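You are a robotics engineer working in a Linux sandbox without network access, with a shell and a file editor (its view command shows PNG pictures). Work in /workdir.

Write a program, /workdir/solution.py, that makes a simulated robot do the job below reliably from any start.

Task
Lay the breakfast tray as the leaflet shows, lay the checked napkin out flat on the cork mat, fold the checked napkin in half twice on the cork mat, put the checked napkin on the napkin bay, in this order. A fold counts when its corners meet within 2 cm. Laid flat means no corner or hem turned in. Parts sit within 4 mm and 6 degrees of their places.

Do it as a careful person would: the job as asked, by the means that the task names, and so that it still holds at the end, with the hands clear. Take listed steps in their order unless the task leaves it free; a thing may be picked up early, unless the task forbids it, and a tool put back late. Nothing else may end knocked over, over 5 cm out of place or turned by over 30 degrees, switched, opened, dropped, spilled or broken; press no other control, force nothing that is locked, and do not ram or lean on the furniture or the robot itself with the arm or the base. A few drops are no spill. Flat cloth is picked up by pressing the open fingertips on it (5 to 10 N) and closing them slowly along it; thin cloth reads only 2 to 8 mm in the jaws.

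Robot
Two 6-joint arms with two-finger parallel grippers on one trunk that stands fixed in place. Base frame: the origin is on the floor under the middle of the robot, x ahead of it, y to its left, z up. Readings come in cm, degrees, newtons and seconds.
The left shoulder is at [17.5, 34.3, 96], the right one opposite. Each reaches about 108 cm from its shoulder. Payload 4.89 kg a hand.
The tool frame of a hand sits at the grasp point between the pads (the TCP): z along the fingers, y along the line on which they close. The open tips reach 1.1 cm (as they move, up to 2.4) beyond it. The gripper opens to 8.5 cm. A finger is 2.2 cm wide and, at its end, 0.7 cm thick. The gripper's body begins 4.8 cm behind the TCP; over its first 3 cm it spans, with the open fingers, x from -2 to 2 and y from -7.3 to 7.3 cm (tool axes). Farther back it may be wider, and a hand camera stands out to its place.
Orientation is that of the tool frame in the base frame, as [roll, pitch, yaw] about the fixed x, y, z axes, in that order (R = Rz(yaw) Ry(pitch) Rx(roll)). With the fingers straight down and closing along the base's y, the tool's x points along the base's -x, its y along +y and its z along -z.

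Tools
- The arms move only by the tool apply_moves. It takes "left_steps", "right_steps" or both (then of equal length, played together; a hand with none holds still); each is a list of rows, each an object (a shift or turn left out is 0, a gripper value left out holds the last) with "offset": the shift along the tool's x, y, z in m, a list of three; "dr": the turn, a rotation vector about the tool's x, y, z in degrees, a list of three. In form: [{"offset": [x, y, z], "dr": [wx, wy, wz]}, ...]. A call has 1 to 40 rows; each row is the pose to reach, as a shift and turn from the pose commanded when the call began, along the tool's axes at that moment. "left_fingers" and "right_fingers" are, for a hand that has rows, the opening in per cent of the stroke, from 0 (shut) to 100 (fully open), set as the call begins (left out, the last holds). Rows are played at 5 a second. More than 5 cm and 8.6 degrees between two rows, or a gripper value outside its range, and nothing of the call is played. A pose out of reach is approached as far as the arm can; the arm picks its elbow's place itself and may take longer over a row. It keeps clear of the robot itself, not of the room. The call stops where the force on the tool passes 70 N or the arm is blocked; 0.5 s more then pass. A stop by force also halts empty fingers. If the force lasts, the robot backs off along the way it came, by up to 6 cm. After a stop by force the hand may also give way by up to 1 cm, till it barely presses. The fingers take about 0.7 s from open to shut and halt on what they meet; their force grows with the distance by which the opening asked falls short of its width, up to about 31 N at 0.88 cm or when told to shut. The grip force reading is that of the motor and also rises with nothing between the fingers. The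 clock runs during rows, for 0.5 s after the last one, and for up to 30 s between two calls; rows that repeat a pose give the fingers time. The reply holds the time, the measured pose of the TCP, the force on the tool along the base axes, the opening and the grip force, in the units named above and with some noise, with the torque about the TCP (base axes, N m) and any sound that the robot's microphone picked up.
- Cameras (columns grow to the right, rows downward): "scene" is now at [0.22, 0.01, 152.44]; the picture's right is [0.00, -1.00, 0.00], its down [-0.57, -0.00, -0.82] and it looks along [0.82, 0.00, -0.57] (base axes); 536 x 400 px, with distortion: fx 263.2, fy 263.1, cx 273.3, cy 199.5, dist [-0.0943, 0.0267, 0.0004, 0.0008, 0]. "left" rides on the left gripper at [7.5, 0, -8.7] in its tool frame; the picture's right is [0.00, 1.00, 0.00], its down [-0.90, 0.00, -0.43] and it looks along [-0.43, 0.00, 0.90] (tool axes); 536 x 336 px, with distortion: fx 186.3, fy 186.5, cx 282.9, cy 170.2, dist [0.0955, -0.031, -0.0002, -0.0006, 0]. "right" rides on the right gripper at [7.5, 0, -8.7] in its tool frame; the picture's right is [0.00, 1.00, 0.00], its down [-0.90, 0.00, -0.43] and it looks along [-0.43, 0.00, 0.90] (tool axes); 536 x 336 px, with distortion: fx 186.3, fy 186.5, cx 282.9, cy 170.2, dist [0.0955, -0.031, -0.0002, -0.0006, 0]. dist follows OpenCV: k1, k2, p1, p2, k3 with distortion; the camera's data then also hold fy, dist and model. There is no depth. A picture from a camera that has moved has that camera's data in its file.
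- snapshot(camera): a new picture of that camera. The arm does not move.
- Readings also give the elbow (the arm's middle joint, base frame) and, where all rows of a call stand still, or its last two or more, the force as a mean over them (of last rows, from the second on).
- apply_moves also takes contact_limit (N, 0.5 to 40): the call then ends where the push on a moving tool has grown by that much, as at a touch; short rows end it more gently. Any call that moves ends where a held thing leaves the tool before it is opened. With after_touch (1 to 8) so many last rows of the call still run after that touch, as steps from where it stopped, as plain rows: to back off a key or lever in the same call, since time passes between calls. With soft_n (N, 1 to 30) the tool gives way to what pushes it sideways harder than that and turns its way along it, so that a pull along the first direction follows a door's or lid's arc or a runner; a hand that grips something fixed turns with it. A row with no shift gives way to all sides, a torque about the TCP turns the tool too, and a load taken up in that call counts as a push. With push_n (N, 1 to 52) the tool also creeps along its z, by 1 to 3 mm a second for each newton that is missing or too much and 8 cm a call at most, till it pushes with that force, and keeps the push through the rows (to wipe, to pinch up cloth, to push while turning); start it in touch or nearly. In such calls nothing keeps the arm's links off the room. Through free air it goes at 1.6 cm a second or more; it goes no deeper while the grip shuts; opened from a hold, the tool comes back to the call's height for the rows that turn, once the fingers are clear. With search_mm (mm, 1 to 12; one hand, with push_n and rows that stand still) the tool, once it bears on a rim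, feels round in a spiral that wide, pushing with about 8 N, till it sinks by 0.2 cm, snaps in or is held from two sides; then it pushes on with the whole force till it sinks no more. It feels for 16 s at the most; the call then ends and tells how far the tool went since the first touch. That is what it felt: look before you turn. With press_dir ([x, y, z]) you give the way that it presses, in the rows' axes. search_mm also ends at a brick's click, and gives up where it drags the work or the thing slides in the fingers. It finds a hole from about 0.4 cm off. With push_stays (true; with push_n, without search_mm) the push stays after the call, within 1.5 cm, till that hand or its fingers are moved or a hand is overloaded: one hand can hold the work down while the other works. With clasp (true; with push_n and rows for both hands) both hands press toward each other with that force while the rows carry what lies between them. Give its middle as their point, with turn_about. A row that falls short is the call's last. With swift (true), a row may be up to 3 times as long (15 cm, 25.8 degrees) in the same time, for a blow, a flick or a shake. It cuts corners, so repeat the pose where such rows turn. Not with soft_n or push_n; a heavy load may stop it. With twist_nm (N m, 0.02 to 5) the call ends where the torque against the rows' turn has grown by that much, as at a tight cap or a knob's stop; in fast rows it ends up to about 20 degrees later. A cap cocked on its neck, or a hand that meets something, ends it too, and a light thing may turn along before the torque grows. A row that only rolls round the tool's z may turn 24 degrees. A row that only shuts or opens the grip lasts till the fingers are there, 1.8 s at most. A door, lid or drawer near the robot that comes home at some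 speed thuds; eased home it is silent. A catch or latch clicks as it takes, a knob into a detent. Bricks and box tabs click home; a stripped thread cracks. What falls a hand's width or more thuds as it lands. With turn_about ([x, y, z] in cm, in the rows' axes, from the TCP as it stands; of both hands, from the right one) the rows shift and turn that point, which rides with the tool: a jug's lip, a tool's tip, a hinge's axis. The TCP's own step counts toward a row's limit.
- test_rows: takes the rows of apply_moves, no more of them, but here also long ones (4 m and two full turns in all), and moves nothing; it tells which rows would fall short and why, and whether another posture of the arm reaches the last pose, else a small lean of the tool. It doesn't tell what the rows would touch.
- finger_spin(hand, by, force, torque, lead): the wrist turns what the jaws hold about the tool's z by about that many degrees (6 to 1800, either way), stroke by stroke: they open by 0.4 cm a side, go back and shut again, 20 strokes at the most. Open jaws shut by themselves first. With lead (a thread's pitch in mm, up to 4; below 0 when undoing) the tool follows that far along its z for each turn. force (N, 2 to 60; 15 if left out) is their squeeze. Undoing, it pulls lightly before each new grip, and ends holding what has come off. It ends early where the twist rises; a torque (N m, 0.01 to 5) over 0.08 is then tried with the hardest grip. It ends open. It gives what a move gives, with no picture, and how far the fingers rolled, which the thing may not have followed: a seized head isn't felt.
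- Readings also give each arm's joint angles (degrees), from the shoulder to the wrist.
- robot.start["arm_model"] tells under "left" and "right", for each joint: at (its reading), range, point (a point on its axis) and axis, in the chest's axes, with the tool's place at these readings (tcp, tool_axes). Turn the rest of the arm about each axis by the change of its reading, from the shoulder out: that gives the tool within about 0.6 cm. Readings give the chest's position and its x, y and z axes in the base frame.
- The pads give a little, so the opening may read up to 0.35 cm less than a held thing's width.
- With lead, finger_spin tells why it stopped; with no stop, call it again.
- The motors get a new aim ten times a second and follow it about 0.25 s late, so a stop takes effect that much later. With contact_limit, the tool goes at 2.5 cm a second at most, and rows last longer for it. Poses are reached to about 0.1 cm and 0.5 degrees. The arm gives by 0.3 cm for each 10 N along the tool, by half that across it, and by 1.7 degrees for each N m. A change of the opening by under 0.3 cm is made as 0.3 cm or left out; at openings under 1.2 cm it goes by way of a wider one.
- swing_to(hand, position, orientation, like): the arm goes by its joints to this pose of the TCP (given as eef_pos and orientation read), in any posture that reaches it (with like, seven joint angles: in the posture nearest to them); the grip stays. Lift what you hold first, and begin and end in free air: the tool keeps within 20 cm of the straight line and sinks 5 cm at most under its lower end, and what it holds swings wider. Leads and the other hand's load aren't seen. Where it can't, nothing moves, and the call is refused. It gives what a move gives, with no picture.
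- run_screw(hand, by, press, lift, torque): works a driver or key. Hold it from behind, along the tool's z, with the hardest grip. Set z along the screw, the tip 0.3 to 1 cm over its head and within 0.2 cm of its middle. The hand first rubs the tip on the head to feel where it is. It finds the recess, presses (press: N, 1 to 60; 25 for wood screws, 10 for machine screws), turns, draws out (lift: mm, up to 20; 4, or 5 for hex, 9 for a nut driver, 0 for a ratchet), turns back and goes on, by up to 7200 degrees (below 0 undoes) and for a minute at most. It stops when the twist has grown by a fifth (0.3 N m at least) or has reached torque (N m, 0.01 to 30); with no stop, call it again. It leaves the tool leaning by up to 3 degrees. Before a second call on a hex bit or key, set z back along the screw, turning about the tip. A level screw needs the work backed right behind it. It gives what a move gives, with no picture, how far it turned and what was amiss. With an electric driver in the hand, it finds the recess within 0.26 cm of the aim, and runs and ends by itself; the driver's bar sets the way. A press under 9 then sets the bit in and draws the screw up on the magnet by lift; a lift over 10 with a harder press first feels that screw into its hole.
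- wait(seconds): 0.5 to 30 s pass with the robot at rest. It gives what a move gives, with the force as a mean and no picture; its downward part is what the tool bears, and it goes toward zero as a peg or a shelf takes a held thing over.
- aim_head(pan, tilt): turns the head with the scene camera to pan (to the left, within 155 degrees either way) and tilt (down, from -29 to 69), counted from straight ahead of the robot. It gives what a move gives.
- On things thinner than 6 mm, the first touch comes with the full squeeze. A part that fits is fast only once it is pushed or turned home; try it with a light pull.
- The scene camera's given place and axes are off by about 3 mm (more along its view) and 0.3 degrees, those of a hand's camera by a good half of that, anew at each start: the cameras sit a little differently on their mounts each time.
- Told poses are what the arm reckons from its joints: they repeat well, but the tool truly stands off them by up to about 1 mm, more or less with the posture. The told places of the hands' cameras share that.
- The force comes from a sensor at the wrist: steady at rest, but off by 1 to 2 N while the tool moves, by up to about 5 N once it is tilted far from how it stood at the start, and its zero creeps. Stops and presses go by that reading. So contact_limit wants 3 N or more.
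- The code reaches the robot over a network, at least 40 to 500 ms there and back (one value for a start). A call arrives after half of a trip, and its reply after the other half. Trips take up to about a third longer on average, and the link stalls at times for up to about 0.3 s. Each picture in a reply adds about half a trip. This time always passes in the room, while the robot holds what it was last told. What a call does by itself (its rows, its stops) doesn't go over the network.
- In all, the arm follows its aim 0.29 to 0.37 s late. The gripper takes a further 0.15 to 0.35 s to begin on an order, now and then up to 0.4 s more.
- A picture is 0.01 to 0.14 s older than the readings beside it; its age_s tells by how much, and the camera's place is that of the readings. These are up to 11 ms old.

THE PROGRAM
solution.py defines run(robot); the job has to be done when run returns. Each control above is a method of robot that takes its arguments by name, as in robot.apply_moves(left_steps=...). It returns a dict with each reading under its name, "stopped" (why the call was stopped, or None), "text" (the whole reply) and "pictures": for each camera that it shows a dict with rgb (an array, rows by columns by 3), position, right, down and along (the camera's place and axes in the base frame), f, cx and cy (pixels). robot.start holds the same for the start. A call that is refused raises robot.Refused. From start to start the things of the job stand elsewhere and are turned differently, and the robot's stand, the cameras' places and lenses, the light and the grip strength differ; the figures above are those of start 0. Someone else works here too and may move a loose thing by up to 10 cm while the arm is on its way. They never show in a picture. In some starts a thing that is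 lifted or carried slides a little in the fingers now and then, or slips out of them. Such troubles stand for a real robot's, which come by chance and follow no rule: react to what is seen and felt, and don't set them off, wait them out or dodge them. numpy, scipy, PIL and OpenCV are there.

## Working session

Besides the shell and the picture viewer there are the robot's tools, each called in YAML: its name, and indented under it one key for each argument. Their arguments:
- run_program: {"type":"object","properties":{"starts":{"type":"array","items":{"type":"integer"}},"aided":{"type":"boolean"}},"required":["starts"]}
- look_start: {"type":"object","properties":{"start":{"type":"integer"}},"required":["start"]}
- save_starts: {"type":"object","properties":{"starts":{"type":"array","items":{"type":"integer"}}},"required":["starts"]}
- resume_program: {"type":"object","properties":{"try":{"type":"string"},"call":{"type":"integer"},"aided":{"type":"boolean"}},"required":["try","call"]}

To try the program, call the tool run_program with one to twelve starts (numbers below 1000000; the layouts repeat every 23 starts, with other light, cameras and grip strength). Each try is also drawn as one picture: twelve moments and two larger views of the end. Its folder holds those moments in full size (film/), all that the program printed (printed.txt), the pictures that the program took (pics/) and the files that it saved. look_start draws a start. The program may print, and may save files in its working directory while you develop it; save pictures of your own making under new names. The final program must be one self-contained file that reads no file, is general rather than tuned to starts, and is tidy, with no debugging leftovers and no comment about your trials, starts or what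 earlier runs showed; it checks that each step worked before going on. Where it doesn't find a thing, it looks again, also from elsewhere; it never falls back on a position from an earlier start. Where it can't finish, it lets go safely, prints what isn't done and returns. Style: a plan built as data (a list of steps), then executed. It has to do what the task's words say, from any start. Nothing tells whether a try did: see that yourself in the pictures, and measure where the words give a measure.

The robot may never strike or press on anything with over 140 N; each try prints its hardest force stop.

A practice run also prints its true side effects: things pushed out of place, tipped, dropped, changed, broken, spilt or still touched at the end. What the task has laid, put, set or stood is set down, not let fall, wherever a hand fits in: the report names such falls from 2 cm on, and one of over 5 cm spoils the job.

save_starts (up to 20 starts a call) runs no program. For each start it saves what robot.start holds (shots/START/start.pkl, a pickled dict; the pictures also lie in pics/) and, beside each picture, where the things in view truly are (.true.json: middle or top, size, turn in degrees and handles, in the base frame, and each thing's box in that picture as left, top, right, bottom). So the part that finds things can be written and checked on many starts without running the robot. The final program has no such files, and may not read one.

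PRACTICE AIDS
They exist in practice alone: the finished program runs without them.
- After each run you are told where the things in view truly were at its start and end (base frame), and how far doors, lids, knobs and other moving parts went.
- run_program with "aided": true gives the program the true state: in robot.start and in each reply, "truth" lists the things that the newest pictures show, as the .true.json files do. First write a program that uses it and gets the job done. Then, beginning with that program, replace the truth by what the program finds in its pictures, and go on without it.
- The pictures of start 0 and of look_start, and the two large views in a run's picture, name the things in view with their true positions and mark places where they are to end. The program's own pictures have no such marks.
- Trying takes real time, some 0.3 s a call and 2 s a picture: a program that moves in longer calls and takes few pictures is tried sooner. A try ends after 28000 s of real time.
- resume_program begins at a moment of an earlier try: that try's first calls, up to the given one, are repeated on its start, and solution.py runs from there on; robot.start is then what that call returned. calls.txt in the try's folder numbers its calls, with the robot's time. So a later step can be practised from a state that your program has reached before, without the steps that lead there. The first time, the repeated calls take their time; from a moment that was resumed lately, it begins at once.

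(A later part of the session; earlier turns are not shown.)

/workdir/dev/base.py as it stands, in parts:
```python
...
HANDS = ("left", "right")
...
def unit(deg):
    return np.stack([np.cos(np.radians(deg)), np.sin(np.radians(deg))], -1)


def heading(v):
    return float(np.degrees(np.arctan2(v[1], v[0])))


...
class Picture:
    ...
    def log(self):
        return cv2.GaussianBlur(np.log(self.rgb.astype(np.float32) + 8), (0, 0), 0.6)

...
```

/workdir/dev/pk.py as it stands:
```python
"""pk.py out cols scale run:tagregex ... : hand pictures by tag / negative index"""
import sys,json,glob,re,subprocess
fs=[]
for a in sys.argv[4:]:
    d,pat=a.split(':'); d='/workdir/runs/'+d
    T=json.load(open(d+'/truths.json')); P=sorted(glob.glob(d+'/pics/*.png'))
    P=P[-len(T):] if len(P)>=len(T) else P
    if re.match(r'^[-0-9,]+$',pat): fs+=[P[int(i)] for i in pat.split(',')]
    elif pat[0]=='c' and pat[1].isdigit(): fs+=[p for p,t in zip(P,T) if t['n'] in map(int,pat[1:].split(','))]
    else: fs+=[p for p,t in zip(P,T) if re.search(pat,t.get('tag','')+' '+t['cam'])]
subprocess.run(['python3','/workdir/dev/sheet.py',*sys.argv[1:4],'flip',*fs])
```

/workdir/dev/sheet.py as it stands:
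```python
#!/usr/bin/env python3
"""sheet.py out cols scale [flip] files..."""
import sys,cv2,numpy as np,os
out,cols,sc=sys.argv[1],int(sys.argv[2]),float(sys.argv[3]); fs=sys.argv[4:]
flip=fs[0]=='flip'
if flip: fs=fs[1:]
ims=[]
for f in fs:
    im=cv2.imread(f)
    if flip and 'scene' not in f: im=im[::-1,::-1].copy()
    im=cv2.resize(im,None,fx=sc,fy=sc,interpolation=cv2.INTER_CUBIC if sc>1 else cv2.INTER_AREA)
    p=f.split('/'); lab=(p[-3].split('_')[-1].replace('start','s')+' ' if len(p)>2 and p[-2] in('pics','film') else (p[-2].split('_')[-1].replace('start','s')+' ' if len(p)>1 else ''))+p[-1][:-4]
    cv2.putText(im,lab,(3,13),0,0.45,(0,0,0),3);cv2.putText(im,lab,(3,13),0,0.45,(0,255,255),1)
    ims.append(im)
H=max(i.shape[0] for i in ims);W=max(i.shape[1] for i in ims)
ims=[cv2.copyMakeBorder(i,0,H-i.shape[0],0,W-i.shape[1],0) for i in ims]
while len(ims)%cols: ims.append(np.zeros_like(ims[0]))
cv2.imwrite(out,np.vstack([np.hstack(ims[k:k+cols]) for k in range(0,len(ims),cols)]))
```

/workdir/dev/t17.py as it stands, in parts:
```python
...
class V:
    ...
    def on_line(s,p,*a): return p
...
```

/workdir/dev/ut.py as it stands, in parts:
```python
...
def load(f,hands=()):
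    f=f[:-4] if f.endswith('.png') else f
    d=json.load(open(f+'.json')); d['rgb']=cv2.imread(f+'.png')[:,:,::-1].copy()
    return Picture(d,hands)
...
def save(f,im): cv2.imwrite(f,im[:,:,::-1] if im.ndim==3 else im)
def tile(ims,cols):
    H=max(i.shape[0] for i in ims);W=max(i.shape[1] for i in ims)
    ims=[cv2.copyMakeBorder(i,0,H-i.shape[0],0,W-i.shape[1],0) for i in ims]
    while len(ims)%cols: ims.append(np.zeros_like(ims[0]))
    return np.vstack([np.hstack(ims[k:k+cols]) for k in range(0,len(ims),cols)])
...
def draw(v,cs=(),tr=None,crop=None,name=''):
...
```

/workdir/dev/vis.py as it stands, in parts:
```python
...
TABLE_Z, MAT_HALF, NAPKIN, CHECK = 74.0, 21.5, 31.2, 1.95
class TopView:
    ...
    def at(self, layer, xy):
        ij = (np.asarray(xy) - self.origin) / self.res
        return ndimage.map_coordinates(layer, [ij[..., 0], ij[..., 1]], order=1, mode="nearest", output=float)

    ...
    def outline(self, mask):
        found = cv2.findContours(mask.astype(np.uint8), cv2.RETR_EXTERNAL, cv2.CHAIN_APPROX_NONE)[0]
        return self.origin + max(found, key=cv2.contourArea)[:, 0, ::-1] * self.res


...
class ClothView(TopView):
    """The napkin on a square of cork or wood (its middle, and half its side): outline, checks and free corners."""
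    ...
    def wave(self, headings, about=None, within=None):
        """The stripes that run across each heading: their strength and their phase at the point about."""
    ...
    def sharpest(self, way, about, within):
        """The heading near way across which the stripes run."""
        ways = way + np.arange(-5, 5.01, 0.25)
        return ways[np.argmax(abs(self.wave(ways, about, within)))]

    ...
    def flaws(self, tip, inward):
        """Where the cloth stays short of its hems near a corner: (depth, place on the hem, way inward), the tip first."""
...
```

```bash
cd /workdir/dev; python3 pk.py /tmp/a.png 2 1.4 050_start267:c377,380,315,347 ; cd ../runs; grep -E 'touched' 050_start271/log.txt | tail -1 | cut -c1-150;  grep -E 'touched' 049_start234/log.txt | tail -1 | cut -c1-150; cat > /workdir/dev/cb.py <<'E'
import sys,re,json,glob,numpy as np
def C(l): return np.array(json.loads(re.findall(r'\[\[.*\]\]',l)[-1]))
for d in sorted(sum([glob.glob(f'/workdir/runs/{r}_start*') for r in sys.argv[1:]],[])):
    L=[l for l in open(d+'/log.txt').read().split('\n') if re.search(r'\] (corner|combed)',l)]
    for i,l in enumerate(L):
        if 'combed' in l and i+1<len(L):
            a,b,c=C(L[i-1]),C(l),C(L[i+1])
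            print(d[-12:].replace('start',''),re.search(r'corner \d \[[^\]]*\]',L[i-1]).group(0),re.search(r': (. \[[^\]]*\])',l).group(1),re.search(r'F\[[^\]]*\]',l).group(0),f"moved {np.linalg.norm(np.median(b-a,0)[:2]):.1f} {np.linalg.norm(np.median(c-b,0)[:2]):.1f}",re.search(r'corner \d (\[[^\]]*\]|None)',L[i+1]).group(0))
E
python3 /workdir/dev/cb.py 049 050
```

```text
[313.9 c153] touched -0.26: l [90.6,42.5,80.7,0.1,0.1,0.1] F[0.2,-0.4,0.0] g4.07/38.1 [[78.1,8.1,74.3],[84.1,-4.2,74.3],[79.5,1.4,78.1],[77.2,15.2,74.
[195.4 c89] touched -0.10: l [90.7,27.8,80.8,-9.5,-0.1,0.1] F[0.6,-0.1,-0.4] g4.07/37.6 [[75.9,-15.2,74.1],[84.4,-24.1,74.2],[94.5,-18.2,74.1],[78.9,-
049_230 corner 0 [1.45, 0.32, 0.39] l [97.9,5.4,77.0,-44.6,15.2,-18.5] F[0.9,-0.7,0.6] moved 0.1 0.0 corner 0 [0.64, 0.38, 0.37]
049_231 corner 0 [1.28, 0.3, 0.33] l [98.0,0.3,77.0,-44.7,25.6,-11.2] F[-0.9,0.3,1.7] moved 1.3 0.0 corner 0 [0.62, 0.35, 0.28]
049_232 corner 0 [1.4, 0.4, 0.32] l [97.9,6.3,76.9,-43.2,15.1,-18.7] F[-0.5,-1.5,0.3] moved 0.0 0.0 corner 0 [0.67, 0.42, 0.28]
049_233 corner 3 [2.3, 0.47, 0.25] r [97.2,-35.7,76.7,42.6,3.8,-1.4] F[0.4,-0.2,-0.8] moved 0.1 0.0 corner 3 [1.05, 0.41, 0.22]
049_234 corner 0 [1.51, 0.33, 0.31] l [98.5,0.7,77.0,-48.1,25.6,-11.2] F[-1.7,-0.4,-0.3] moved 1.8 2.3 corner 0 [0.94, 0.35, 0.29]
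049_234 corner 3 [1.65, 0.22, 3.65] r [100.0,-27.2,76.9,88.8,11.8,1.4] F[-1.1,0.1,0.6] moved 0.0 0.0 corner 3 [0.81, 0.16, 1.54]
049_234 corner 3 [0.81, 0.16, 1.54] r [100.2,-27.3,76.8,89.5,11.9,1.5] F[-1.4,-0.4,0.9] moved 0.0 0.0 corner 3 [0.75, 0.18, 1.54]
049_234 corner 3 [0.75, 0.18, 1.54] r [100.1,-27.3,76.8,89.4,12.1,1.8] F[-0.9,-0.6,0.9] moved 0.0 0.0 corner 3 [0.76, 0.17, 1.54]
049_234 corner 0 [1.62, 0.53, 0.4] l [99.6,1.7,77.1,-48.2,29.3,-12.4] F[-1.3,-0.5,0.5] moved 0.0 0.0 corner 0 [0.31, 0.61, 0.28]
049_234 corner 3 [1.75, 0.24, 0.62] r [98.2,-29.7,76.8,42.2,7.6,-3.2] F[-0.4,0.4,0.7] moved 0.0 0.0 corner 3 [1.12, 0.23, 0.58]
049_235 corner 0 [1.26, 0.22, 0.36] l [97.6,5.5,77.0,-44.8,18.6,-7.5] F[-0.1,-0.5,0.3] moved 0.0 0.0 corner 0 [0.79, 0.28, 0.38]
049_235 corner 3 [1.55, 0.39, 0.32] r [98.0,-25.4,76.8,45.7,7.5,-3.0] F[-0.2,-0.7,-0.3] moved 0.0 0.0 corner 3 [0.75, 0.23, 0.33]
049_235 corner 0 [1.94, 0.35, 0.34] l [99.3,6.4,77.0,-48.8,17.8,-21.6] F[0.1,-1.2,0.6] moved 0.0 0.0 corner 0 [0.93, 0.43, 0.37]
049_236 corner 0 [1.27, 0.41, 0.28] l [102.1,2.0,76.9,-43.2,40.4,-16.7] F[1.0,1.0,0.3] moved 0.0 0.0 corner 0 [1.02, 0.4, 0.28]
049_236 corner 0 [1.16, 0.27, 0.2] l [103.1,2.0,76.9,134.5,44.6,-18.0] F[0.8,0.6,-0.2] moved 0.0 0.0 corner 0 [0.36, 0.27, 0.19]
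049_236 corner 3 [2.11, 0.81, 0.27] r [103.8,-28.4,76.9,45.2,22.3,-9.0] F[0.3,0.1,-0.2] moved 0.0 0.0 corner 3 [1.35, 0.39, 0.3]
049_236 corner 3 [1.35, 0.39, 0.3] r [103.7,-28.6,77.0,45.5,22.0,-9.4] F[0.3,-0.1,-0.2] moved 0.0 0.0 corner 3 [1.26, 0.39, 0.29]
049_236 corner 3 [1.26, 0.39, 0.29] r [103.8,-28.6,76.9,44.9,22.2,-9.4] F[0.6,-0.2,-0.4] moved 0.0 0.0 corner 3 [1.19, 0.38, 0.31]
049_236 corner 0 [1.36, 0.55, 0.22] l [102.7,2.1,77.0,-45.6,40.7,-16.9] F[0.7,0.5,0.3] moved 0.0 0.0 corner 0 [0.86, 0.49, 0.2]
049_237 corner 0 [1.77, 0.29, 0.37] l [98.0,-3.3,77.1,-47.4,28.7,-14.0] F[0.2,-0.4,-1.9] moved 0.0 0.0 corner 0 [1.3, 0.26, 0.29]
049_237 corner 0 [1.3, 0.26, 0.29] r [98.0,-4.1,76.9,-47.1,21.8,9.6] F[-0.5,-3.5,-0.1] moved 0.0 0.0 corner 0 [1.07, 0.28, 0.3]
049_243 corner 0 [1.88, 0.49, 0.47] l [99.0,10.0,77.0,-46.9,19.1,-6.6] F[0.1,-1.6,-1.5] moved 0.0 0.0 corner 0 [1.04, 0.56, 0.25]
049_245 corner 0 [1.53, 0.31, 0.32] l [102.1,2.0,77.0,-45.1,40.7,-17.1] F[-0.8,1.4,0.3] moved 0.0 0.0 corner 0 [1.05, 0.3, 0.38]
049_248 corner 0 [1.27, 0.59, 0.32] l [99.6,16.3,77.0,-45.8,15.5,-4.1] F[0.1,-0.5,-0.1] moved 0.0 0.0 corner 0 [1.04, 0.53, 0.32]
049_248 corner 3 [2.01, 0.29, 0.5] r [99.2,-14.4,76.9,44.0,15.4,4.9] F[0.0,0.2,-0.6] moved 1.6 0.0 corner 3 [0.96, 0.28, 0.46]
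049_248 corner 0 [2.29, 0.4, 0.19] l [99.6,16.5,77.0,-46.5,15.5,-4.0] F[0.2,-1.0,-0.2] moved 0.0 0.0 corner 0 [1.66, 0.42, 0.2]
049_248 corner 0 [1.66, 0.42, 0.2] l [99.6,16.9,76.9,-46.2,15.5,-4.1] F[0.1,-0.9,-0.9] moved 2.7 0.0 corner 0 [1.56, 0.46, 0.19]
049_248 corner 0 [1.56, 0.46, 0.19] l [101.5,18.9,77.1,-46.3,19.3,-4.7] F[0.4,-0.9,-0.6] moved 0.0 0.0 corner 0 [1.54, 0.43, 0.21]
049_248 corner 1 [1.61, 0.25, 0.36] l [67.8,16.2,76.8,45.7,0.0,-0.1] F[0.4,-0.3,-0.3] moved 0.0 0.0 corner 1 [1.39, 0.23, 0.37]
049_248 corner 1 [1.39, 0.23, 0.37] r [67.7,16.2,76.7,45.7,-0.4,-0.1] F[0.9,-0.1,-1.2] moved 0.0 0.0 corner 1 [1.37, 0.22, 0.37]
049_248 corner 1 [1.37, 0.22, 0.37] r [67.7,16.2,76.8,46.0,0.4,-0.1] F[0.8,0.0,-1.1] moved 0.0 0.0 corner 1 [1.35, 0.24, 0.38]
049_248 corner 0 [2.25, 0.87, 0.23] l [98.9,17.1,77.0,-44.9,11.3,-11.3] F[0.4,-0.7,-0.4] moved 0.0 0.0 corner 0 [1.12, 0.58, 0.29]
049_248 corner 2 [1.43, 0.32, 0.41] r [67.7,-13.7,76.7,-43.1,0.3,0.3] F[0.5,0.7,-1.0] moved 0.5 0.0 corner 2 [1.83, 0.32, 0.45]
049_248 corner 2 [1.83, 0.32, 0.45] r [67.4,-14.1,76.8,-43.3,0.2,0.1] F[0.2,0.9,-0.4] moved 0.0 0.0 corner 2 [1.85, 0.34, 0.39]
049_248 corner 2 [1.85, 0.34, 0.39] r [67.3,-14.0,76.7,-43.7,-0.3,-0.0] F[0.7,0.4,-0.7] moved 0.0 0.0 corner 2 [1.83, 0.34, 0.44]
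049_248 corner 1 [1.23, 0.23, 0.45] r [67.7,14.6,76.7,47.1,0.1,-0.1] F[0.4,-0.5,-0.9] moved 0.5 0.0 corner 1 [1.23, 0.21, 0.44]
049_248 corner 1 [1.23, 0.21, 0.44] r [67.3,14.8,76.8,47.0,-0.2,0.3] F[0.8,0.5,-0.7] moved 0.0 0.0 corner 1 [1.19, 0.24, 0.41]
049_248 corner 1 [1.19, 0.24, 0.41] r [67.2,14.9,76.8,47.5,0.1,0.1] F[0.6,0.4,-0.3] moved 0.0 0.0 corner 1 [1.09, 0.25, 0.42]
049_248 corner 3 [2.8, 0.29, 0.99] r [100.1,-14.4,77.0,48.3,19.2,5.8] F[0.3,0.8,-0.9] moved 1.0 0.0 corner 3 [1.66, 0.26, 0.36]
049_248 corner 3 [1.66, 0.26, 0.36] r [100.5,-15.5,77.1,48.1,19.4,5.0] F[0.6,1.2,-1.1] moved 1.7 0.0 corner 3 [1.45, 0.25, 0.36]
049_248 corner 3 [1.45, 0.25, 0.36] r [101.7,-16.7,77.0,47.7,23.2,5.9] F[0.5,1.2,-0.2] moved 1.8 0.0 corner 3 [1.31, 1.09, 0.45]
049_248 corner 0 [2.78, 0.55, 0.25] l [99.4,16.6,77.0,-44.9,15.1,-3.9] F[0.4,-0.7,-0.1] moved 0.1 0.0 corner 0 [1.12, 0.53, 0.27]
049_249 corner 0 [2.04, 0.32, 0.31] r [98.6,-4.7,76.9,-46.2,22.1,9.1] F[0.5,-1.6,-1.7] moved 0.0 0.0 corner 0 [1.39, 0.31, 0.29]
049_249 corner 0 [1.39, 0.31, 0.29] r [98.6,-4.5,76.9,-46.2,22.4,8.9] F[-0.3,-0.6,-2.1] moved 0.0 0.0 corner 0 [1.36, 0.31, 0.29]
049_249 corner 0 [1.36, 0.31, 0.29] r [98.6,-4.5,77.0,-46.6,22.4,9.4] F[0.8,-1.3,-1.8] moved 0.0 0.0 corner 0 [1.31, 0.31, 0.27]
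050_261 corner 0 [1.34, 0.4, 0.31] l [97.9,0.8,77.0,-45.3,25.7,-11.5] F[-1.3,-0.3,-1.4] moved 0.0 0.0 corner 0 [0.99, 0.51, 0.34]
050_262 corner 0 [1.15, 0.26, 0.39] l [98.0,5.5,76.9,-45.2,14.7,-18.5] F[-0.6,0.7,-0.4] moved 0.0 0.0 corner 0 [0.7, 0.31, 0.38]
050_263 corner 0 [2.43, 0.9, 0.72] l [99.9,4.5,76.9,-48.7,19.8,-25.2] F[-0.3,-0.5,1.3] moved 1.0 0.0 corner 0 [0.46, 0.47, 0.52]
050_263 corner 3 [1.24, 0.23, 0.87] r [99.2,-25.5,76.8,40.5,11.3,-3.8] F[-0.5,1.0,-0.4] moved 0.0 0.0 corner 3 [0.78, 0.23, 0.51]
050_264 corner 0 [2.05, 0.48, 0.28] l [98.0,1.4,77.0,-46.8,25.7,-11.3] F[0.4,0.9,-0.5] moved 1.8 0.0 corner 0 [0.8, 0.4, 0.25]
050_265 corner 0 [1.6, 0.59, 0.19] l [98.6,0.5,77.0,-51.6,29.2,-12.9] F[0.3,-0.3,-1.9] moved 0.0 0.0 corner 0 [1.15, 0.6, 0.19]
050_265 corner 0 [1.15, 0.6, 0.19] l [98.7,0.5,77.0,-51.3,29.3,-12.9] F[0.4,0.5,-2.2] moved 0.0 0.0 corner 0 [1.17, 0.58, 0.18]
050_265 corner 3 [4.43, 2.5, 2.4] r [98.6,-32.3,76.8,40.0,7.5,-3.5] F[-1.0,0.0,0.3] moved 0.0 0.0 corner 3 [2.31, 2.33, 0.4]
050_265 corner 3 [2.31, 2.33, 0.4] r [91.7,-31.5,76.8,-7.9,-0.0,-0.0] F[0.0,0.0,-0.1] moved 0.0 0.0 corner 3 [2.31, 2.29, 0.41]
050_265 corner 0 [1.28, 0.46, 0.27] l [99.4,2.0,77.1,-49.2,29.2,-12.6] F[0.7,-0.6,-1.6] moved 0.0 0.0 corner 0 [0.59, 0.46, 0.19]
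050_267 corner 0 [2.62, 0.45, 2.31] l [95.1,7.5,77.0,-0.7,18.6,-7.1] F[-1.7,-1.1,0.3] moved 1.1 0.0 corner 0 [0.98, 0.47, 0.17]
050_267 corner 3 [1.96, 0.19, 1.14] r [99.5,-23.4,76.9,42.6,11.8,2.3] F[0.7,0.0,-0.2] moved 1.6 3.3 corner 3 [1.05, 0.24, 0.24]
050_267 corner 0 [2.06, 0.65, 0.21] l [98.8,5.8,77.0,-46.0,22.0,-8.5] F[-0.7,-0.2,0.0] moved 1.8 3.1 corner 0 [1.17, 0.8, 0.19]
050_267 corner 0 [1.17, 0.8, 0.19] l [102.1,9.3,77.1,-45.8,30.2,-10.4] F[-1.4,-0.4,-0.1] moved 1.8 3.2 corner 0 [0.93, 0.82, 0.14]
050_267 corner 0 [3.88, 2.34, 2.38] l [102.4,7.4,77.0,-48.7,30.1,-10.9] F[-1.3,-0.5,0.1] moved 0.0 0.0 corner 0 [3.74, 2.3, 2.41]
050_267 corner 0 [3.74, 2.3, 2.41] l [102.4,7.6,77.0,-48.3,30.3,-10.5] F[-2.0,-0.4,-0.1] moved 0.0 0.0 corner 0 [3.78, 2.3, 2.4]
050_268 corner 0 [1.47, 0.24, 0.35] l [102.4,2.2,76.9,-43.7,40.6,-16.9] F[0.3,-2.4,-2.7] moved 1.3 0.8 corner 0 [0.52, 0.24, 0.29]
050_268 corner 2 [1.46, 0.75, 0.3] r [74.2,-29.0,76.8,-42.1,0.1,0.4] F[1.2,0.1,-0.3] moved 0.0 0.0 corner 2 [0.98, 0.43, 0.27]
050_269 corner 0 [1.16, 0.36, 0.4] l [97.6,5.2,77.0,-43.9,14.7,-18.6] F[-2.6,-2.2,-2.4] moved 0.1 0.0 corner 0 [0.58, 0.3, 0.42]
050_269 corner 3 [1.19, 0.23, 0.62] r [98.2,-26.1,76.8,45.5,7.4,-2.5] F[-0.9,1.0,0.2] moved 0.0 0.0 corner 3 [0.69, 0.21, 0.41]
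050_269 corner 2 [1.31, 0.41, 0.3] r [67.1,-26.8,76.7,-44.0,-0.0,-0.0] F[-0.4,0.2,1.1] moved 0.0 0.0 corner 2 [0.89, 0.38, 0.26]
050_274 corner 0 [1.43, 0.26, 0.27] r [98.6,-5.4,77.0,-48.7,22.3,8.5] F[-0.4,0.7,-1.2] moved 0.0 0.0 corner 0 [1.22, 0.29, 0.31]
050_274 corner 0 [1.22, 0.29, 0.31] r [98.6,-5.3,76.9,-48.4,22.2,8.6] F[0.0,0.3,-0.7] moved 0.0 0.0 corner 0 [1.11, 0.29, 0.32]
050_274 corner 3 [1.22, 0.24, 0.44] r [97.4,-35.9,76.7,41.5,3.2,-1.8] F[-0.2,0.7,-0.9] moved 0.0 0.0 corner 3 [2.19, 0.23, 2.33]
050_274 corner 3 [2.19, 0.23, 2.33] r [99.3,-32.3,76.8,90.5,8.0,0.7] F[-0.4,0.5,-0.4] moved 0.0 0.0 corner 3 [0.74, 0.24, 0.36]
050_275 corner 0 [1.51, 0.3, 0.31] l [98.2,11.2,77.0,-44.1,15.2,-4.6] F[-0.6,-0.4,0.4] moved 0.0 0.0 corner 0 [0.79, 0.32, 0.3]
```

View /tmp/a.png

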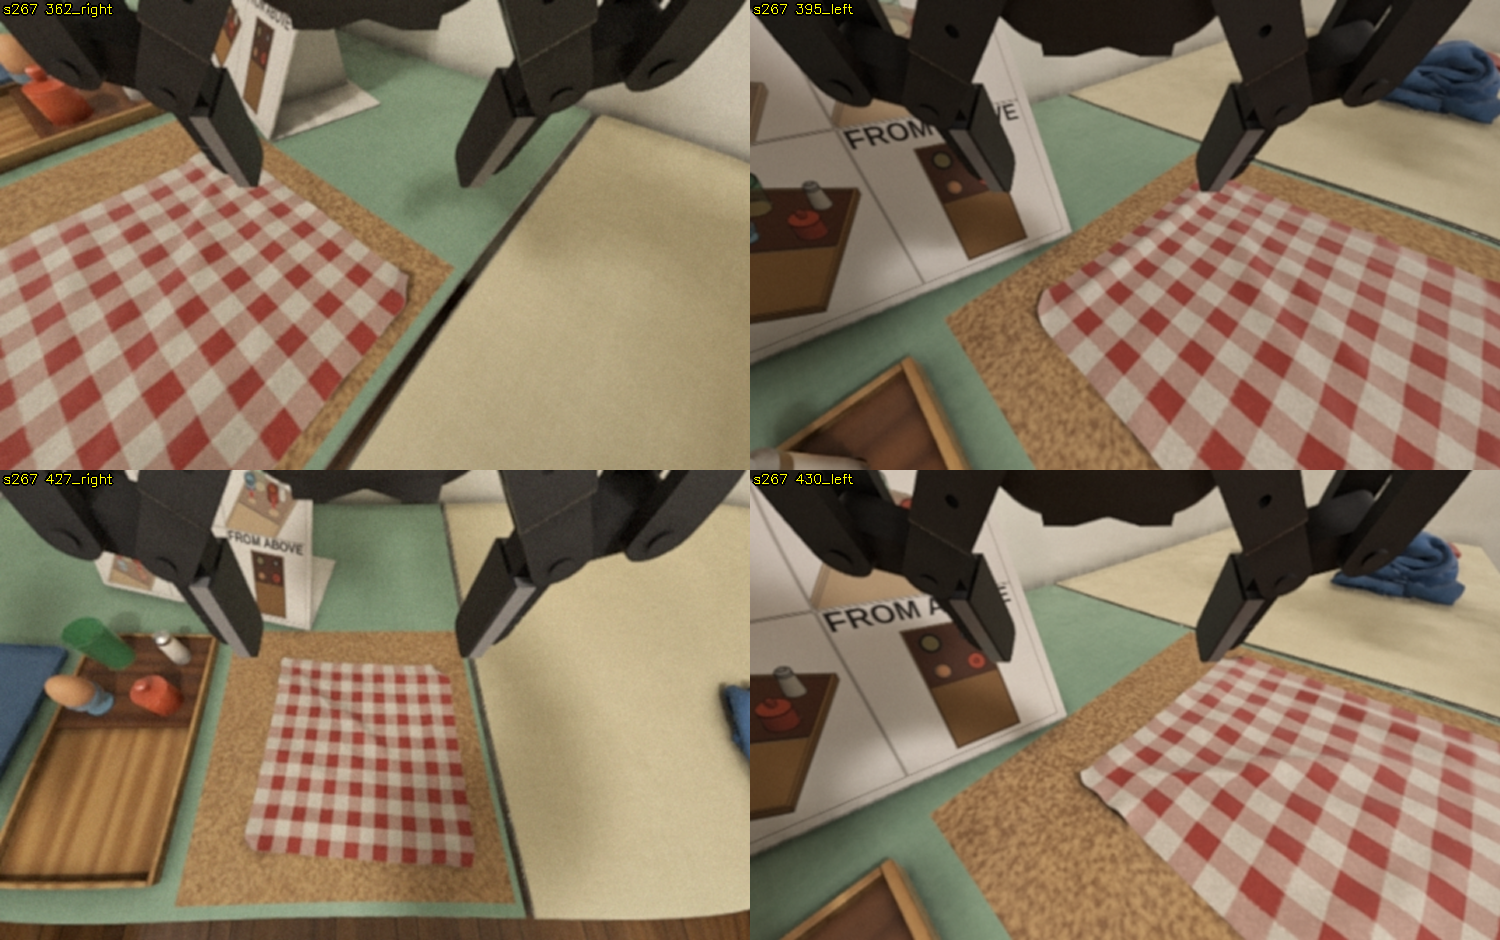

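```bash
cd /workdir/dev; cat ut.py t18.py; cat t16.py | head -30
```

```text
import sys,json,pickle,glob,os
sys.path.insert(0,'/workdir/dev')
for _m in os.environ.get('MODS','base vis see').split(): exec(compile(open(f'/workdir/dev/{_m}.py').read(),_m,'exec'))
def load(f,hands=()):
    f=f[:-4] if f.endswith('.png') else f
    d=json.load(open(f+'.json')); d['rgb']=cv2.imread(f+'.png')[:,:,::-1].copy()
    return Picture(d,hands)
def truth(s):
    T={}
    for c in ['scene','left','right']:
        for t in json.load(open(f'/workdir/shots/{s%23}/pics/000_{c}.true.json'))['things']: T[t['name']]=t
    return T
def ortho(p,x0,x1,y0,y1,z,res):
    xs=np.arange(x1,x0,-res);ys=np.arange(y1,y0,-res)
    X,Y=np.meshgrid(xs,ys,indexing='ij')
    px=p.project(np.stack([X,Y,np.full_like(X,z)],-1)).astype(np.float32)
    return cv2.remap(p.rgb,px[...,0],px[...,1],cv2.INTER_CUBIC)
def save(f,im): cv2.imwrite(f,im[:,:,::-1] if im.ndim==3 else im)
def tile(ims,cols):
    H=max(i.shape[0] for i in ims);W=max(i.shape[1] for i in ims)
    ims=[cv2.copyMakeBorder(i,0,H-i.shape[0],0,W-i.shape[1],0) for i in ims]
    while len(ims)%cols: ims.append(np.zeros_like(ims[0]))
    return np.vstack([np.hstack(ims[k:k+cols]) for k in range(0,len(ims),cols)])
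def label(im,t):
    im=np.ascontiguousarray(im)
    cv2.putText(im,str(t),(3,14),0,0.5,(0,0,0),3);cv2.putText(im,str(t),(3,14),0,0.5,(255,255,0),1);return im

def runpics(d,cams=('left','right')):
    """pictures of a run with their logged truth"""
    fs=[f for f in sorted(glob.glob(d+'/pics/*.png')) if '/000_' not in f]
    T=json.load(open(d+'/truths.json'))
    for f,t in zip(fs[-len(T):],T):
        if t['cam'] not in cams: continue
        p=load(f,[(np.array(t['q'][h]) if 'q' in t else oldq(t['pose'][h]),t['gap'][h]) for h in HANDS])
        p.f=f;p.t=t;p.T={x['name']:x for x in t['truth'] or []}
        p.start=int(d.rstrip('/').split('start')[-1].split('_')[0]); p.M=np.array(truth(p.start)['napkin bay']['top'])+[8.4,-34.5,-.6]
        yield p
def draw(v,cs=(),tr=None,crop=None,name=''):
    im=np.clip(v.rgb.astype(float)*1.35,0,255).astype(np.uint8); im[~v.seen]=im[~v.seen]//2+np.array([0,0,60],np.uint8)
    im=np.ascontiguousarray(im[::-1,::-1]); n=im.shape[0]
    P=lambda xy: tuple(int(round(n-1-k)) for k in ((np.array(xy[:2])-v.origin)/v.res)[::-1])
    if getattr(v,'area',0): cv2.polylines(im,[np.array([P(x) for x in v.outline(v.cloth)])],True,(0,255,255),1)
    for k,c in enumerate(tr or []): cv2.circle(im,P(c),7,(0,90,255),2 if c[2]<74.5 else 1)
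    for c in cs:
        if c.score<0.35: continue
        col=(0,255,0) if c.score>0.65 else (255,255,0)
        for e in c.edges: cv2.line(im,P(c.tip),P(c.tip+2*e),col,1)
        q=np.array(P(c.tip-2.2*c.inward))-[14,-4]
        cv2.putText(im,f"{'WPR'[c.kind]}{c.score*100:.0f}",tuple(int(x) for x in q),0,0.5,(0,0,0),3)
        cv2.putText(im,f"{'WPR'[c.kind]}{c.score*100:.0f}",tuple(int(x) for x in q),0,0.5,col,1)
    if crop and getattr(v,'area',0):
        cx,cy=P(v.middle); h=int(crop/v.res); im=cv2.copyMakeBorder(im,h,h,h,h,0)[cy:cy+2*h,cx:cx+2*h]
    return label(im,name)

def oldq(v):
    b=Body.__new__(Body); b.yaw={'left':0}; b.last={'left_orientation':v[3:],'left_eef_pos':v[:3]}
    return b.at('left')
import os
os.environ['MODS']='base vis see table cloth'
exec(open('/workdir/dev/ut.py').read())
MATS=[[85, -7], [85, -12], [85, -7], [85, -17], [85, -12], [85, -7], [90, -12], [85, -17], [85, -12], [85, -7], [85, -7], [85, -12], [85, -12], [85, -2], [85, -7], [90, -12], [85, -7], [85, -7], [85, 3], [85, -17], [85, -7], [85, -17], [85, -2]]
ims=[]
for s in (230,231,232,233,234,235,237,243,248,249):
    d=f'/workdir/runs/049_start{s}'; T=json.load(open(d+'/truths.json')); P=sorted(glob.glob(d+'/pics/*.png'))
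    t=T[-2]; pic=load(P[-2],[(np.array(t['q'][h]),t['gap'][h]) for h in HANDS]); mat=np.array(MATS[s%23],float); bay=mat+[-8.4,34.5]
    v=ClothView(pic,bay,bay,16,0.1,1.1,10.3)
    q=v.quad() if v.area>100 else None
    print(s,round(v.area),q and (q.sides.round(1),q.short.round(1),(q.middle-bay).round(1),round(v.grain(),1)))
    im=v.rgb.copy(); im[v.cloth^ndimage.binary_erosion(v.cloth)]=(0,255,0); ims.append(label(im[::-1,::-1],s))
save('/tmp/a.png',tile(ims,5))
import os,time
os.environ['MODS']='base vis see table tray'
exec(open('/workdir/dev/ut.py').read())
src=open('/workdir/dev/e33.py').read()
exec(src[src.index('class Dry('):src.index('class DryFold')])
np.set_printoptions(suppress=True,linewidth=220,precision=1)
rep=shots=lambda *a:None
def log(*a): print(*a)
class R: 
    T={}
    def at(s,h): return pose([60,30*SIDE[h],95])
STEPS=[(SALT,'far right'),(GLASS,'far left'),(POT,'near right'),(CUP,'near left'),(LID,POT),(EGG,CUP)]
def one(w,d,t,part,place):
    t0=time.time(); take,put=w.grips(part,t.seat(place),place); d.q['left']=take; d.gap=lambda h:part.grip[1]
    w.load=part,(placed(t.stances.pop(part),part.cloud)-take[:3])@axes(take),take
    w.carry(put); t.stances[part]=t.seat(place); print('   ',part.name,round(time.time()-t0,1))
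for s in (0,6):
    T=truth(s); t=Table(); t.mat=np.array(T['cork mat']['top'][:2]); t.tray=np.r_[t.mat+[0,34.5],0]
    for p in PARTS: t.stances[p]=standing(T[p.name]['centre'],74.4+p.rest)
    d=Dry(R()); w=TrayWork(d,t)
    for part,place in STEPS: one(w,d,t,part,place)
    if s==0:
      for way in (0,3,6,9):
        print('lying',way*30)
        t.stances[EGG]=likely_stances(EGG,np.array([78,45.]),True)[1+way]; one(w,d,t,EGG,CUP)
      for way in (0,3,6,9):
        print('lying',way*30)
        t.stances[SALT]=likely_stances(SALT,np.array([92,46.]),True)[1+way]; one(w,d,t,SALT,'far right')
```

```bash
cd /workdir/dev; cat > t19.py <<'E'
import os
os.environ['MODS']='base vis see table cloth'
exec(open('/workdir/dev/ut.py').read())
MATS=[[85, -7], [85, -12], [85, -7], [85, -17], [85, -12], [85, -7], [90, -12], [85, -17], [85, -12], [85, -7], [85, -7], [85, -12], [85, -12], [85, -2], [85, -7], [90, -12], [85, -7], [85, -7], [85, 3], [85, -17], [85, -7], [85, -17], [85, -2]]
def getpic(run,s,n):
    d=f'/workdir/runs/{run}_start{s}'; T=json.load(open(d+'/truths.json')); P=sorted(glob.glob(d+'/pics/*.png')); P=P[-len(T):]
    f,t=next((f,t) for f,t in zip(P,T) if t['n']==n)
    return load(f,[(np.array(t['q'][h]),t['gap'][h]) for h in HANDS]),np.array(MATS[s%23],float),t
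if __name__=='__main__' and len(sys.argv)==1:
  ims=[]
  for s,n,tip,ang in ((267,380,[100.03,4.88],-138),(265,None,None,None),(267,297,[99.48,5.43],-137)):
    if n is None: continue
    pic,mat,t=getpic('050',s,n); tip=np.array(tip); inward=unit(ang)
    v=ClothView(pic,mat,tip+5*inward,14,0.08)
    print([(round(float(f[0]),2),f[1].round(1)) for f in v.flaws(tip,inward)])
    c=[x for x in t['truth'] if x['name']=='checked napkin'][0]['own_corners']
    ims.append(cv2.resize(draw(v,(),c),None,fx=2,fy=2))
  save('/tmp/a.png',tile(ims,2))
E
python3 t19.py; ls /workdir/runs/050_start267/pics | tail -3; python3 -c "
import json
T=json.load(open('/workdir/runs/050_start267/truths.json')); print(len(T))"; ls /workdir/runs/050_start267/pics/*.png | wc -l
```

```text
[(3.9, array([102.8,   7.4])), (2.35, array([101.7,  -1.9])), (2.4, array([96. ,  7.4]))]
[(2.67, array([100.1,   7.6])), (0.46, array([99.5,  1.3])), (2.32, array([95. ,  7.7]))]
468_right.png
471_left.json
471_left.png
78
81
```

View /tmp/a.png

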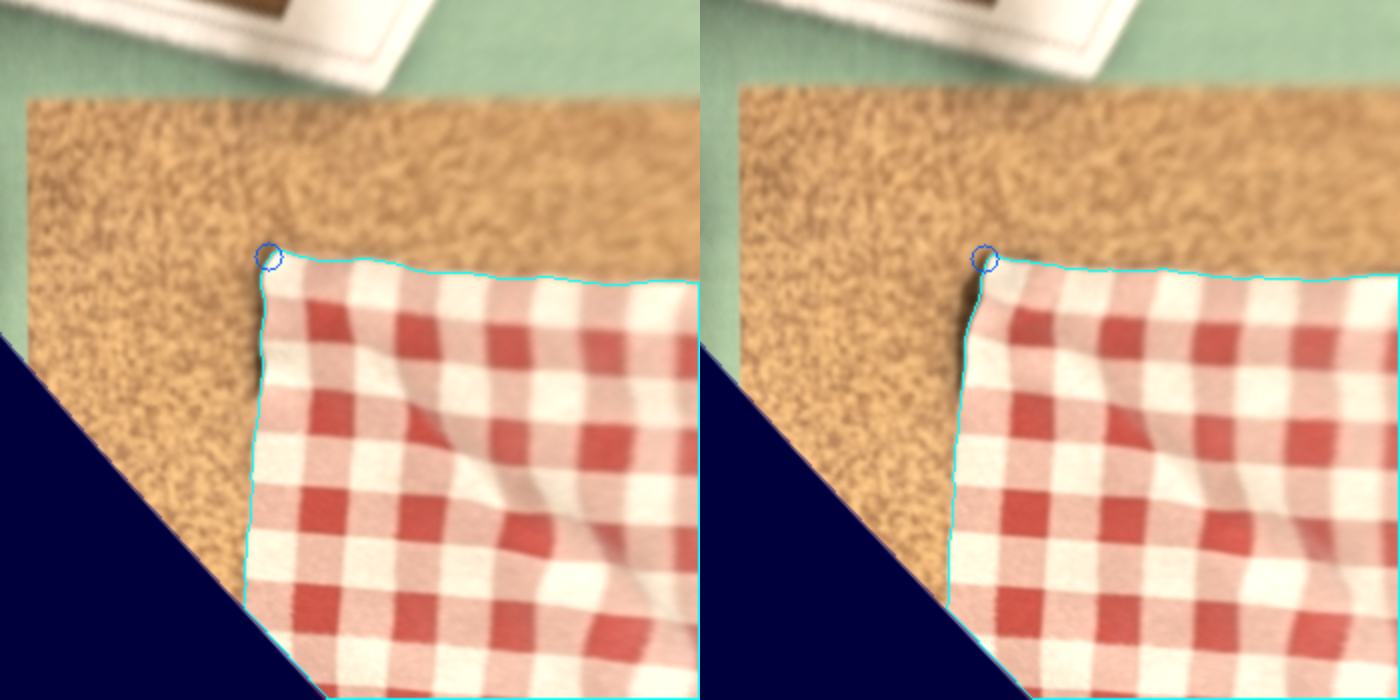

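```bash
cd /workdir/dev; cat > t20.py <<'E'
import sys; sys.argv.append('x')
exec(open('t19.py').read())
for s,n,tip,ang in ((267,380,[100.03,4.88],-138),(267,297,[99.48,5.43],-137)):
    pic,mat,t=getpic('050',s,n); tip=np.array(tip); inward=unit(ang)
    self=ClothView(pic,mat,tip+5*inward,14,0.08)
    line = self.outline(self.cloth)
    about = tip + 8 * inward
    ways = [self.sharpest(heading(inward) + turn, about, 8) for turn in (-45, 45)]
    print(ways)
    for way, across in (ways, ways[::-1]):
        depth, run = (line - tip) @ unit(way), (line - tip) @ unit(across)
        side = (depth < 4) & (run > 3.5) & (run < 13) & (self.at(ndimage.minimum_filter(self.seen, 7), line) > 0.5)
        spot = tip + 7 * unit(across) + (np.percentile(depth[side], 15) + CHECK - 0.3) * unit(way)
        print(np.percentile(depth[side],[0,15,50,100]).round(2),(self.on_line(spot, way, 5)-spot)@unit(way),[round(float((self.on_line(spot+k*unit(way), way, w)-spot-k*unit(way))@unit(way)),2) for k,w in ((0,3),(1.95,3),(1.95,5),(3.9,4))])
E
python3 t20.py
```

```text
[np.float64(-187.0), np.float64(-89.5)]
[-0.57 -0.51 -0.32 -0.12] -0.7440818424908833 [-0.68, -0.7, -0.78, -0.81]
[-0.93 -0.84 -0.57 -0.13] -0.4764911661143105 [-0.46, -0.4, -0.43, -0.4]
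[np.float64(-185.5), np.float64(-90.75)]
[-0.39 -0.31 -0.2   0.07] 0.7986470467410074 [0.94, 0.84, 0.71, 0.67]
[-0.44 -0.42 -0.24  0.11] -0.906988443542377 [-0.83, -0.85, -0.92, -0.9]
```

```bash
cd /workdir/dev; cat >> t20.py <<'E'
        ts=np.arange(-2,8,0.33)
        prof=[np.mean([self.at(self.red,(spot+t*unit(way)+u*unit(across))[None])[0] for u in np.arange(-2,2,0.2)]) for t in ts]
        print(' '.join(f'{t:.1f}:{p:.2f}' for t,p in zip(ts,prof)))
        print(abs(self.wave(np.array(way),spot,5)),np.degrees(np.angle(self.wave(np.array(way),spot,5))))
E
python3 t20.py
```

```text
[np.float64(-187.0), np.float64(-89.5)]
[-0.57 -0.51 -0.32 -0.12] -0.7440818424908833 [-0.68, -0.7, -0.78, -0.81]
-2.0:0.00 -1.7:0.00 -1.3:-0.01 -1.0:-0.01 -0.7:-0.04 -0.3:-0.10 -0.0:-0.13 0.3:-0.13 0.6:-0.13 1.0:-0.11 1.3:0.00 1.6:0.14 2.0:0.19 2.3:0.20 2.6:0.20 3.0:0.12 3.3:-0.06 3.6:-0.12 3.9:-0.13 4.3:-0.13 4.6:-0.11 4.9:-0.05 5.3:0.04 5.6:0.11 5.9:0.15 6.3:0.16 6.6:0.02 6.9:-0.09 7.2:-0.10 7.6:-0.10 7.9:-0.10
0.10193197794109904 158.68447776838929
[-0.93 -0.84 -0.57 -0.13] -0.4764911661143105 [-0.46, -0.4, -0.43, -0.4]
-2.0:-0.00 -1.7:-0.00 -1.3:-0.00 -1.0:-0.01 -0.7:0.00 -0.3:-0.06 -0.0:-0.11 0.3:-0.12 0.6:-0.12 1.0:-0.12 1.3:-0.11 1.6:-0.04 2.0:0.18 2.3:0.23 2.6:0.21 3.0:0.20 3.3:0.15 3.6:-0.02 3.9:-0.11 4.3:-0.12 4.6:-0.12 4.9:-0.12 5.3:-0.10 5.6:-0.02 5.9:0.13 6.3:0.15 6.6:0.12 6.9:0.05 7.2:-0.02 7.6:-0.08 7.9:-0.12
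0.10207942404923188 133.9837999490133
[np.float64(-185.5), np.float64(-90.75)]
[-0.39 -0.31 -0.2   0.07] 0.7986470467410074 [0.94, 0.84, 0.71, 0.67]
-2.0:-0.01 -1.7:-0.00 -1.3:0.00 -1.0:-0.04 -0.7:-0.11 -0.3:-0.12 -0.0:-0.13 0.3:-0.12 0.6:-0.11 1.0:0.01 1.3:0.17 1.6:0.20 2.0:0.20 2.3:0.18 2.6:0.04 3.0:-0.10 3.3:-0.12 3.6:-0.13 3.9:-0.13 4.3:-0.11 4.6:-0.00 4.9:0.10 5.3:0.15 5.6:0.18 5.9:0.19 6.3:0.00 6.6:-0.10 6.9:-0.11 7.2:-0.11 7.6:-0.11 7.9:-0.10
0.0964696109406801 -163.7212658530155
[-0.44 -0.42 -0.24  0.11] -0.906988443542377 [-0.83, -0.85, -0.92, -0.9]
-2.0:-0.01 -1.7:-0.00 -1.3:-0.00 -1.0:-0.01 -0.7:-0.10 -0.3:-0.12 -0.0:-0.12 0.3:-0.12 0.6:-0.12 1.0:-0.09 1.3:0.07 1.6:0.22 2.0:0.22 2.3:0.21 2.6:0.19 3.0:0.06 3.3:-0.09 3.6:-0.12 3.9:-0.12 4.3:-0.12 4.6:-0.12 4.9:-0.07 5.3:0.10 5.6:0.18 5.9:0.16 6.3:0.12 6.6:0.06 6.9:-0.03 7.2:-0.10 7.6:-0.12 7.9:-0.12
0.10398575957504941 173.7220101731425
```

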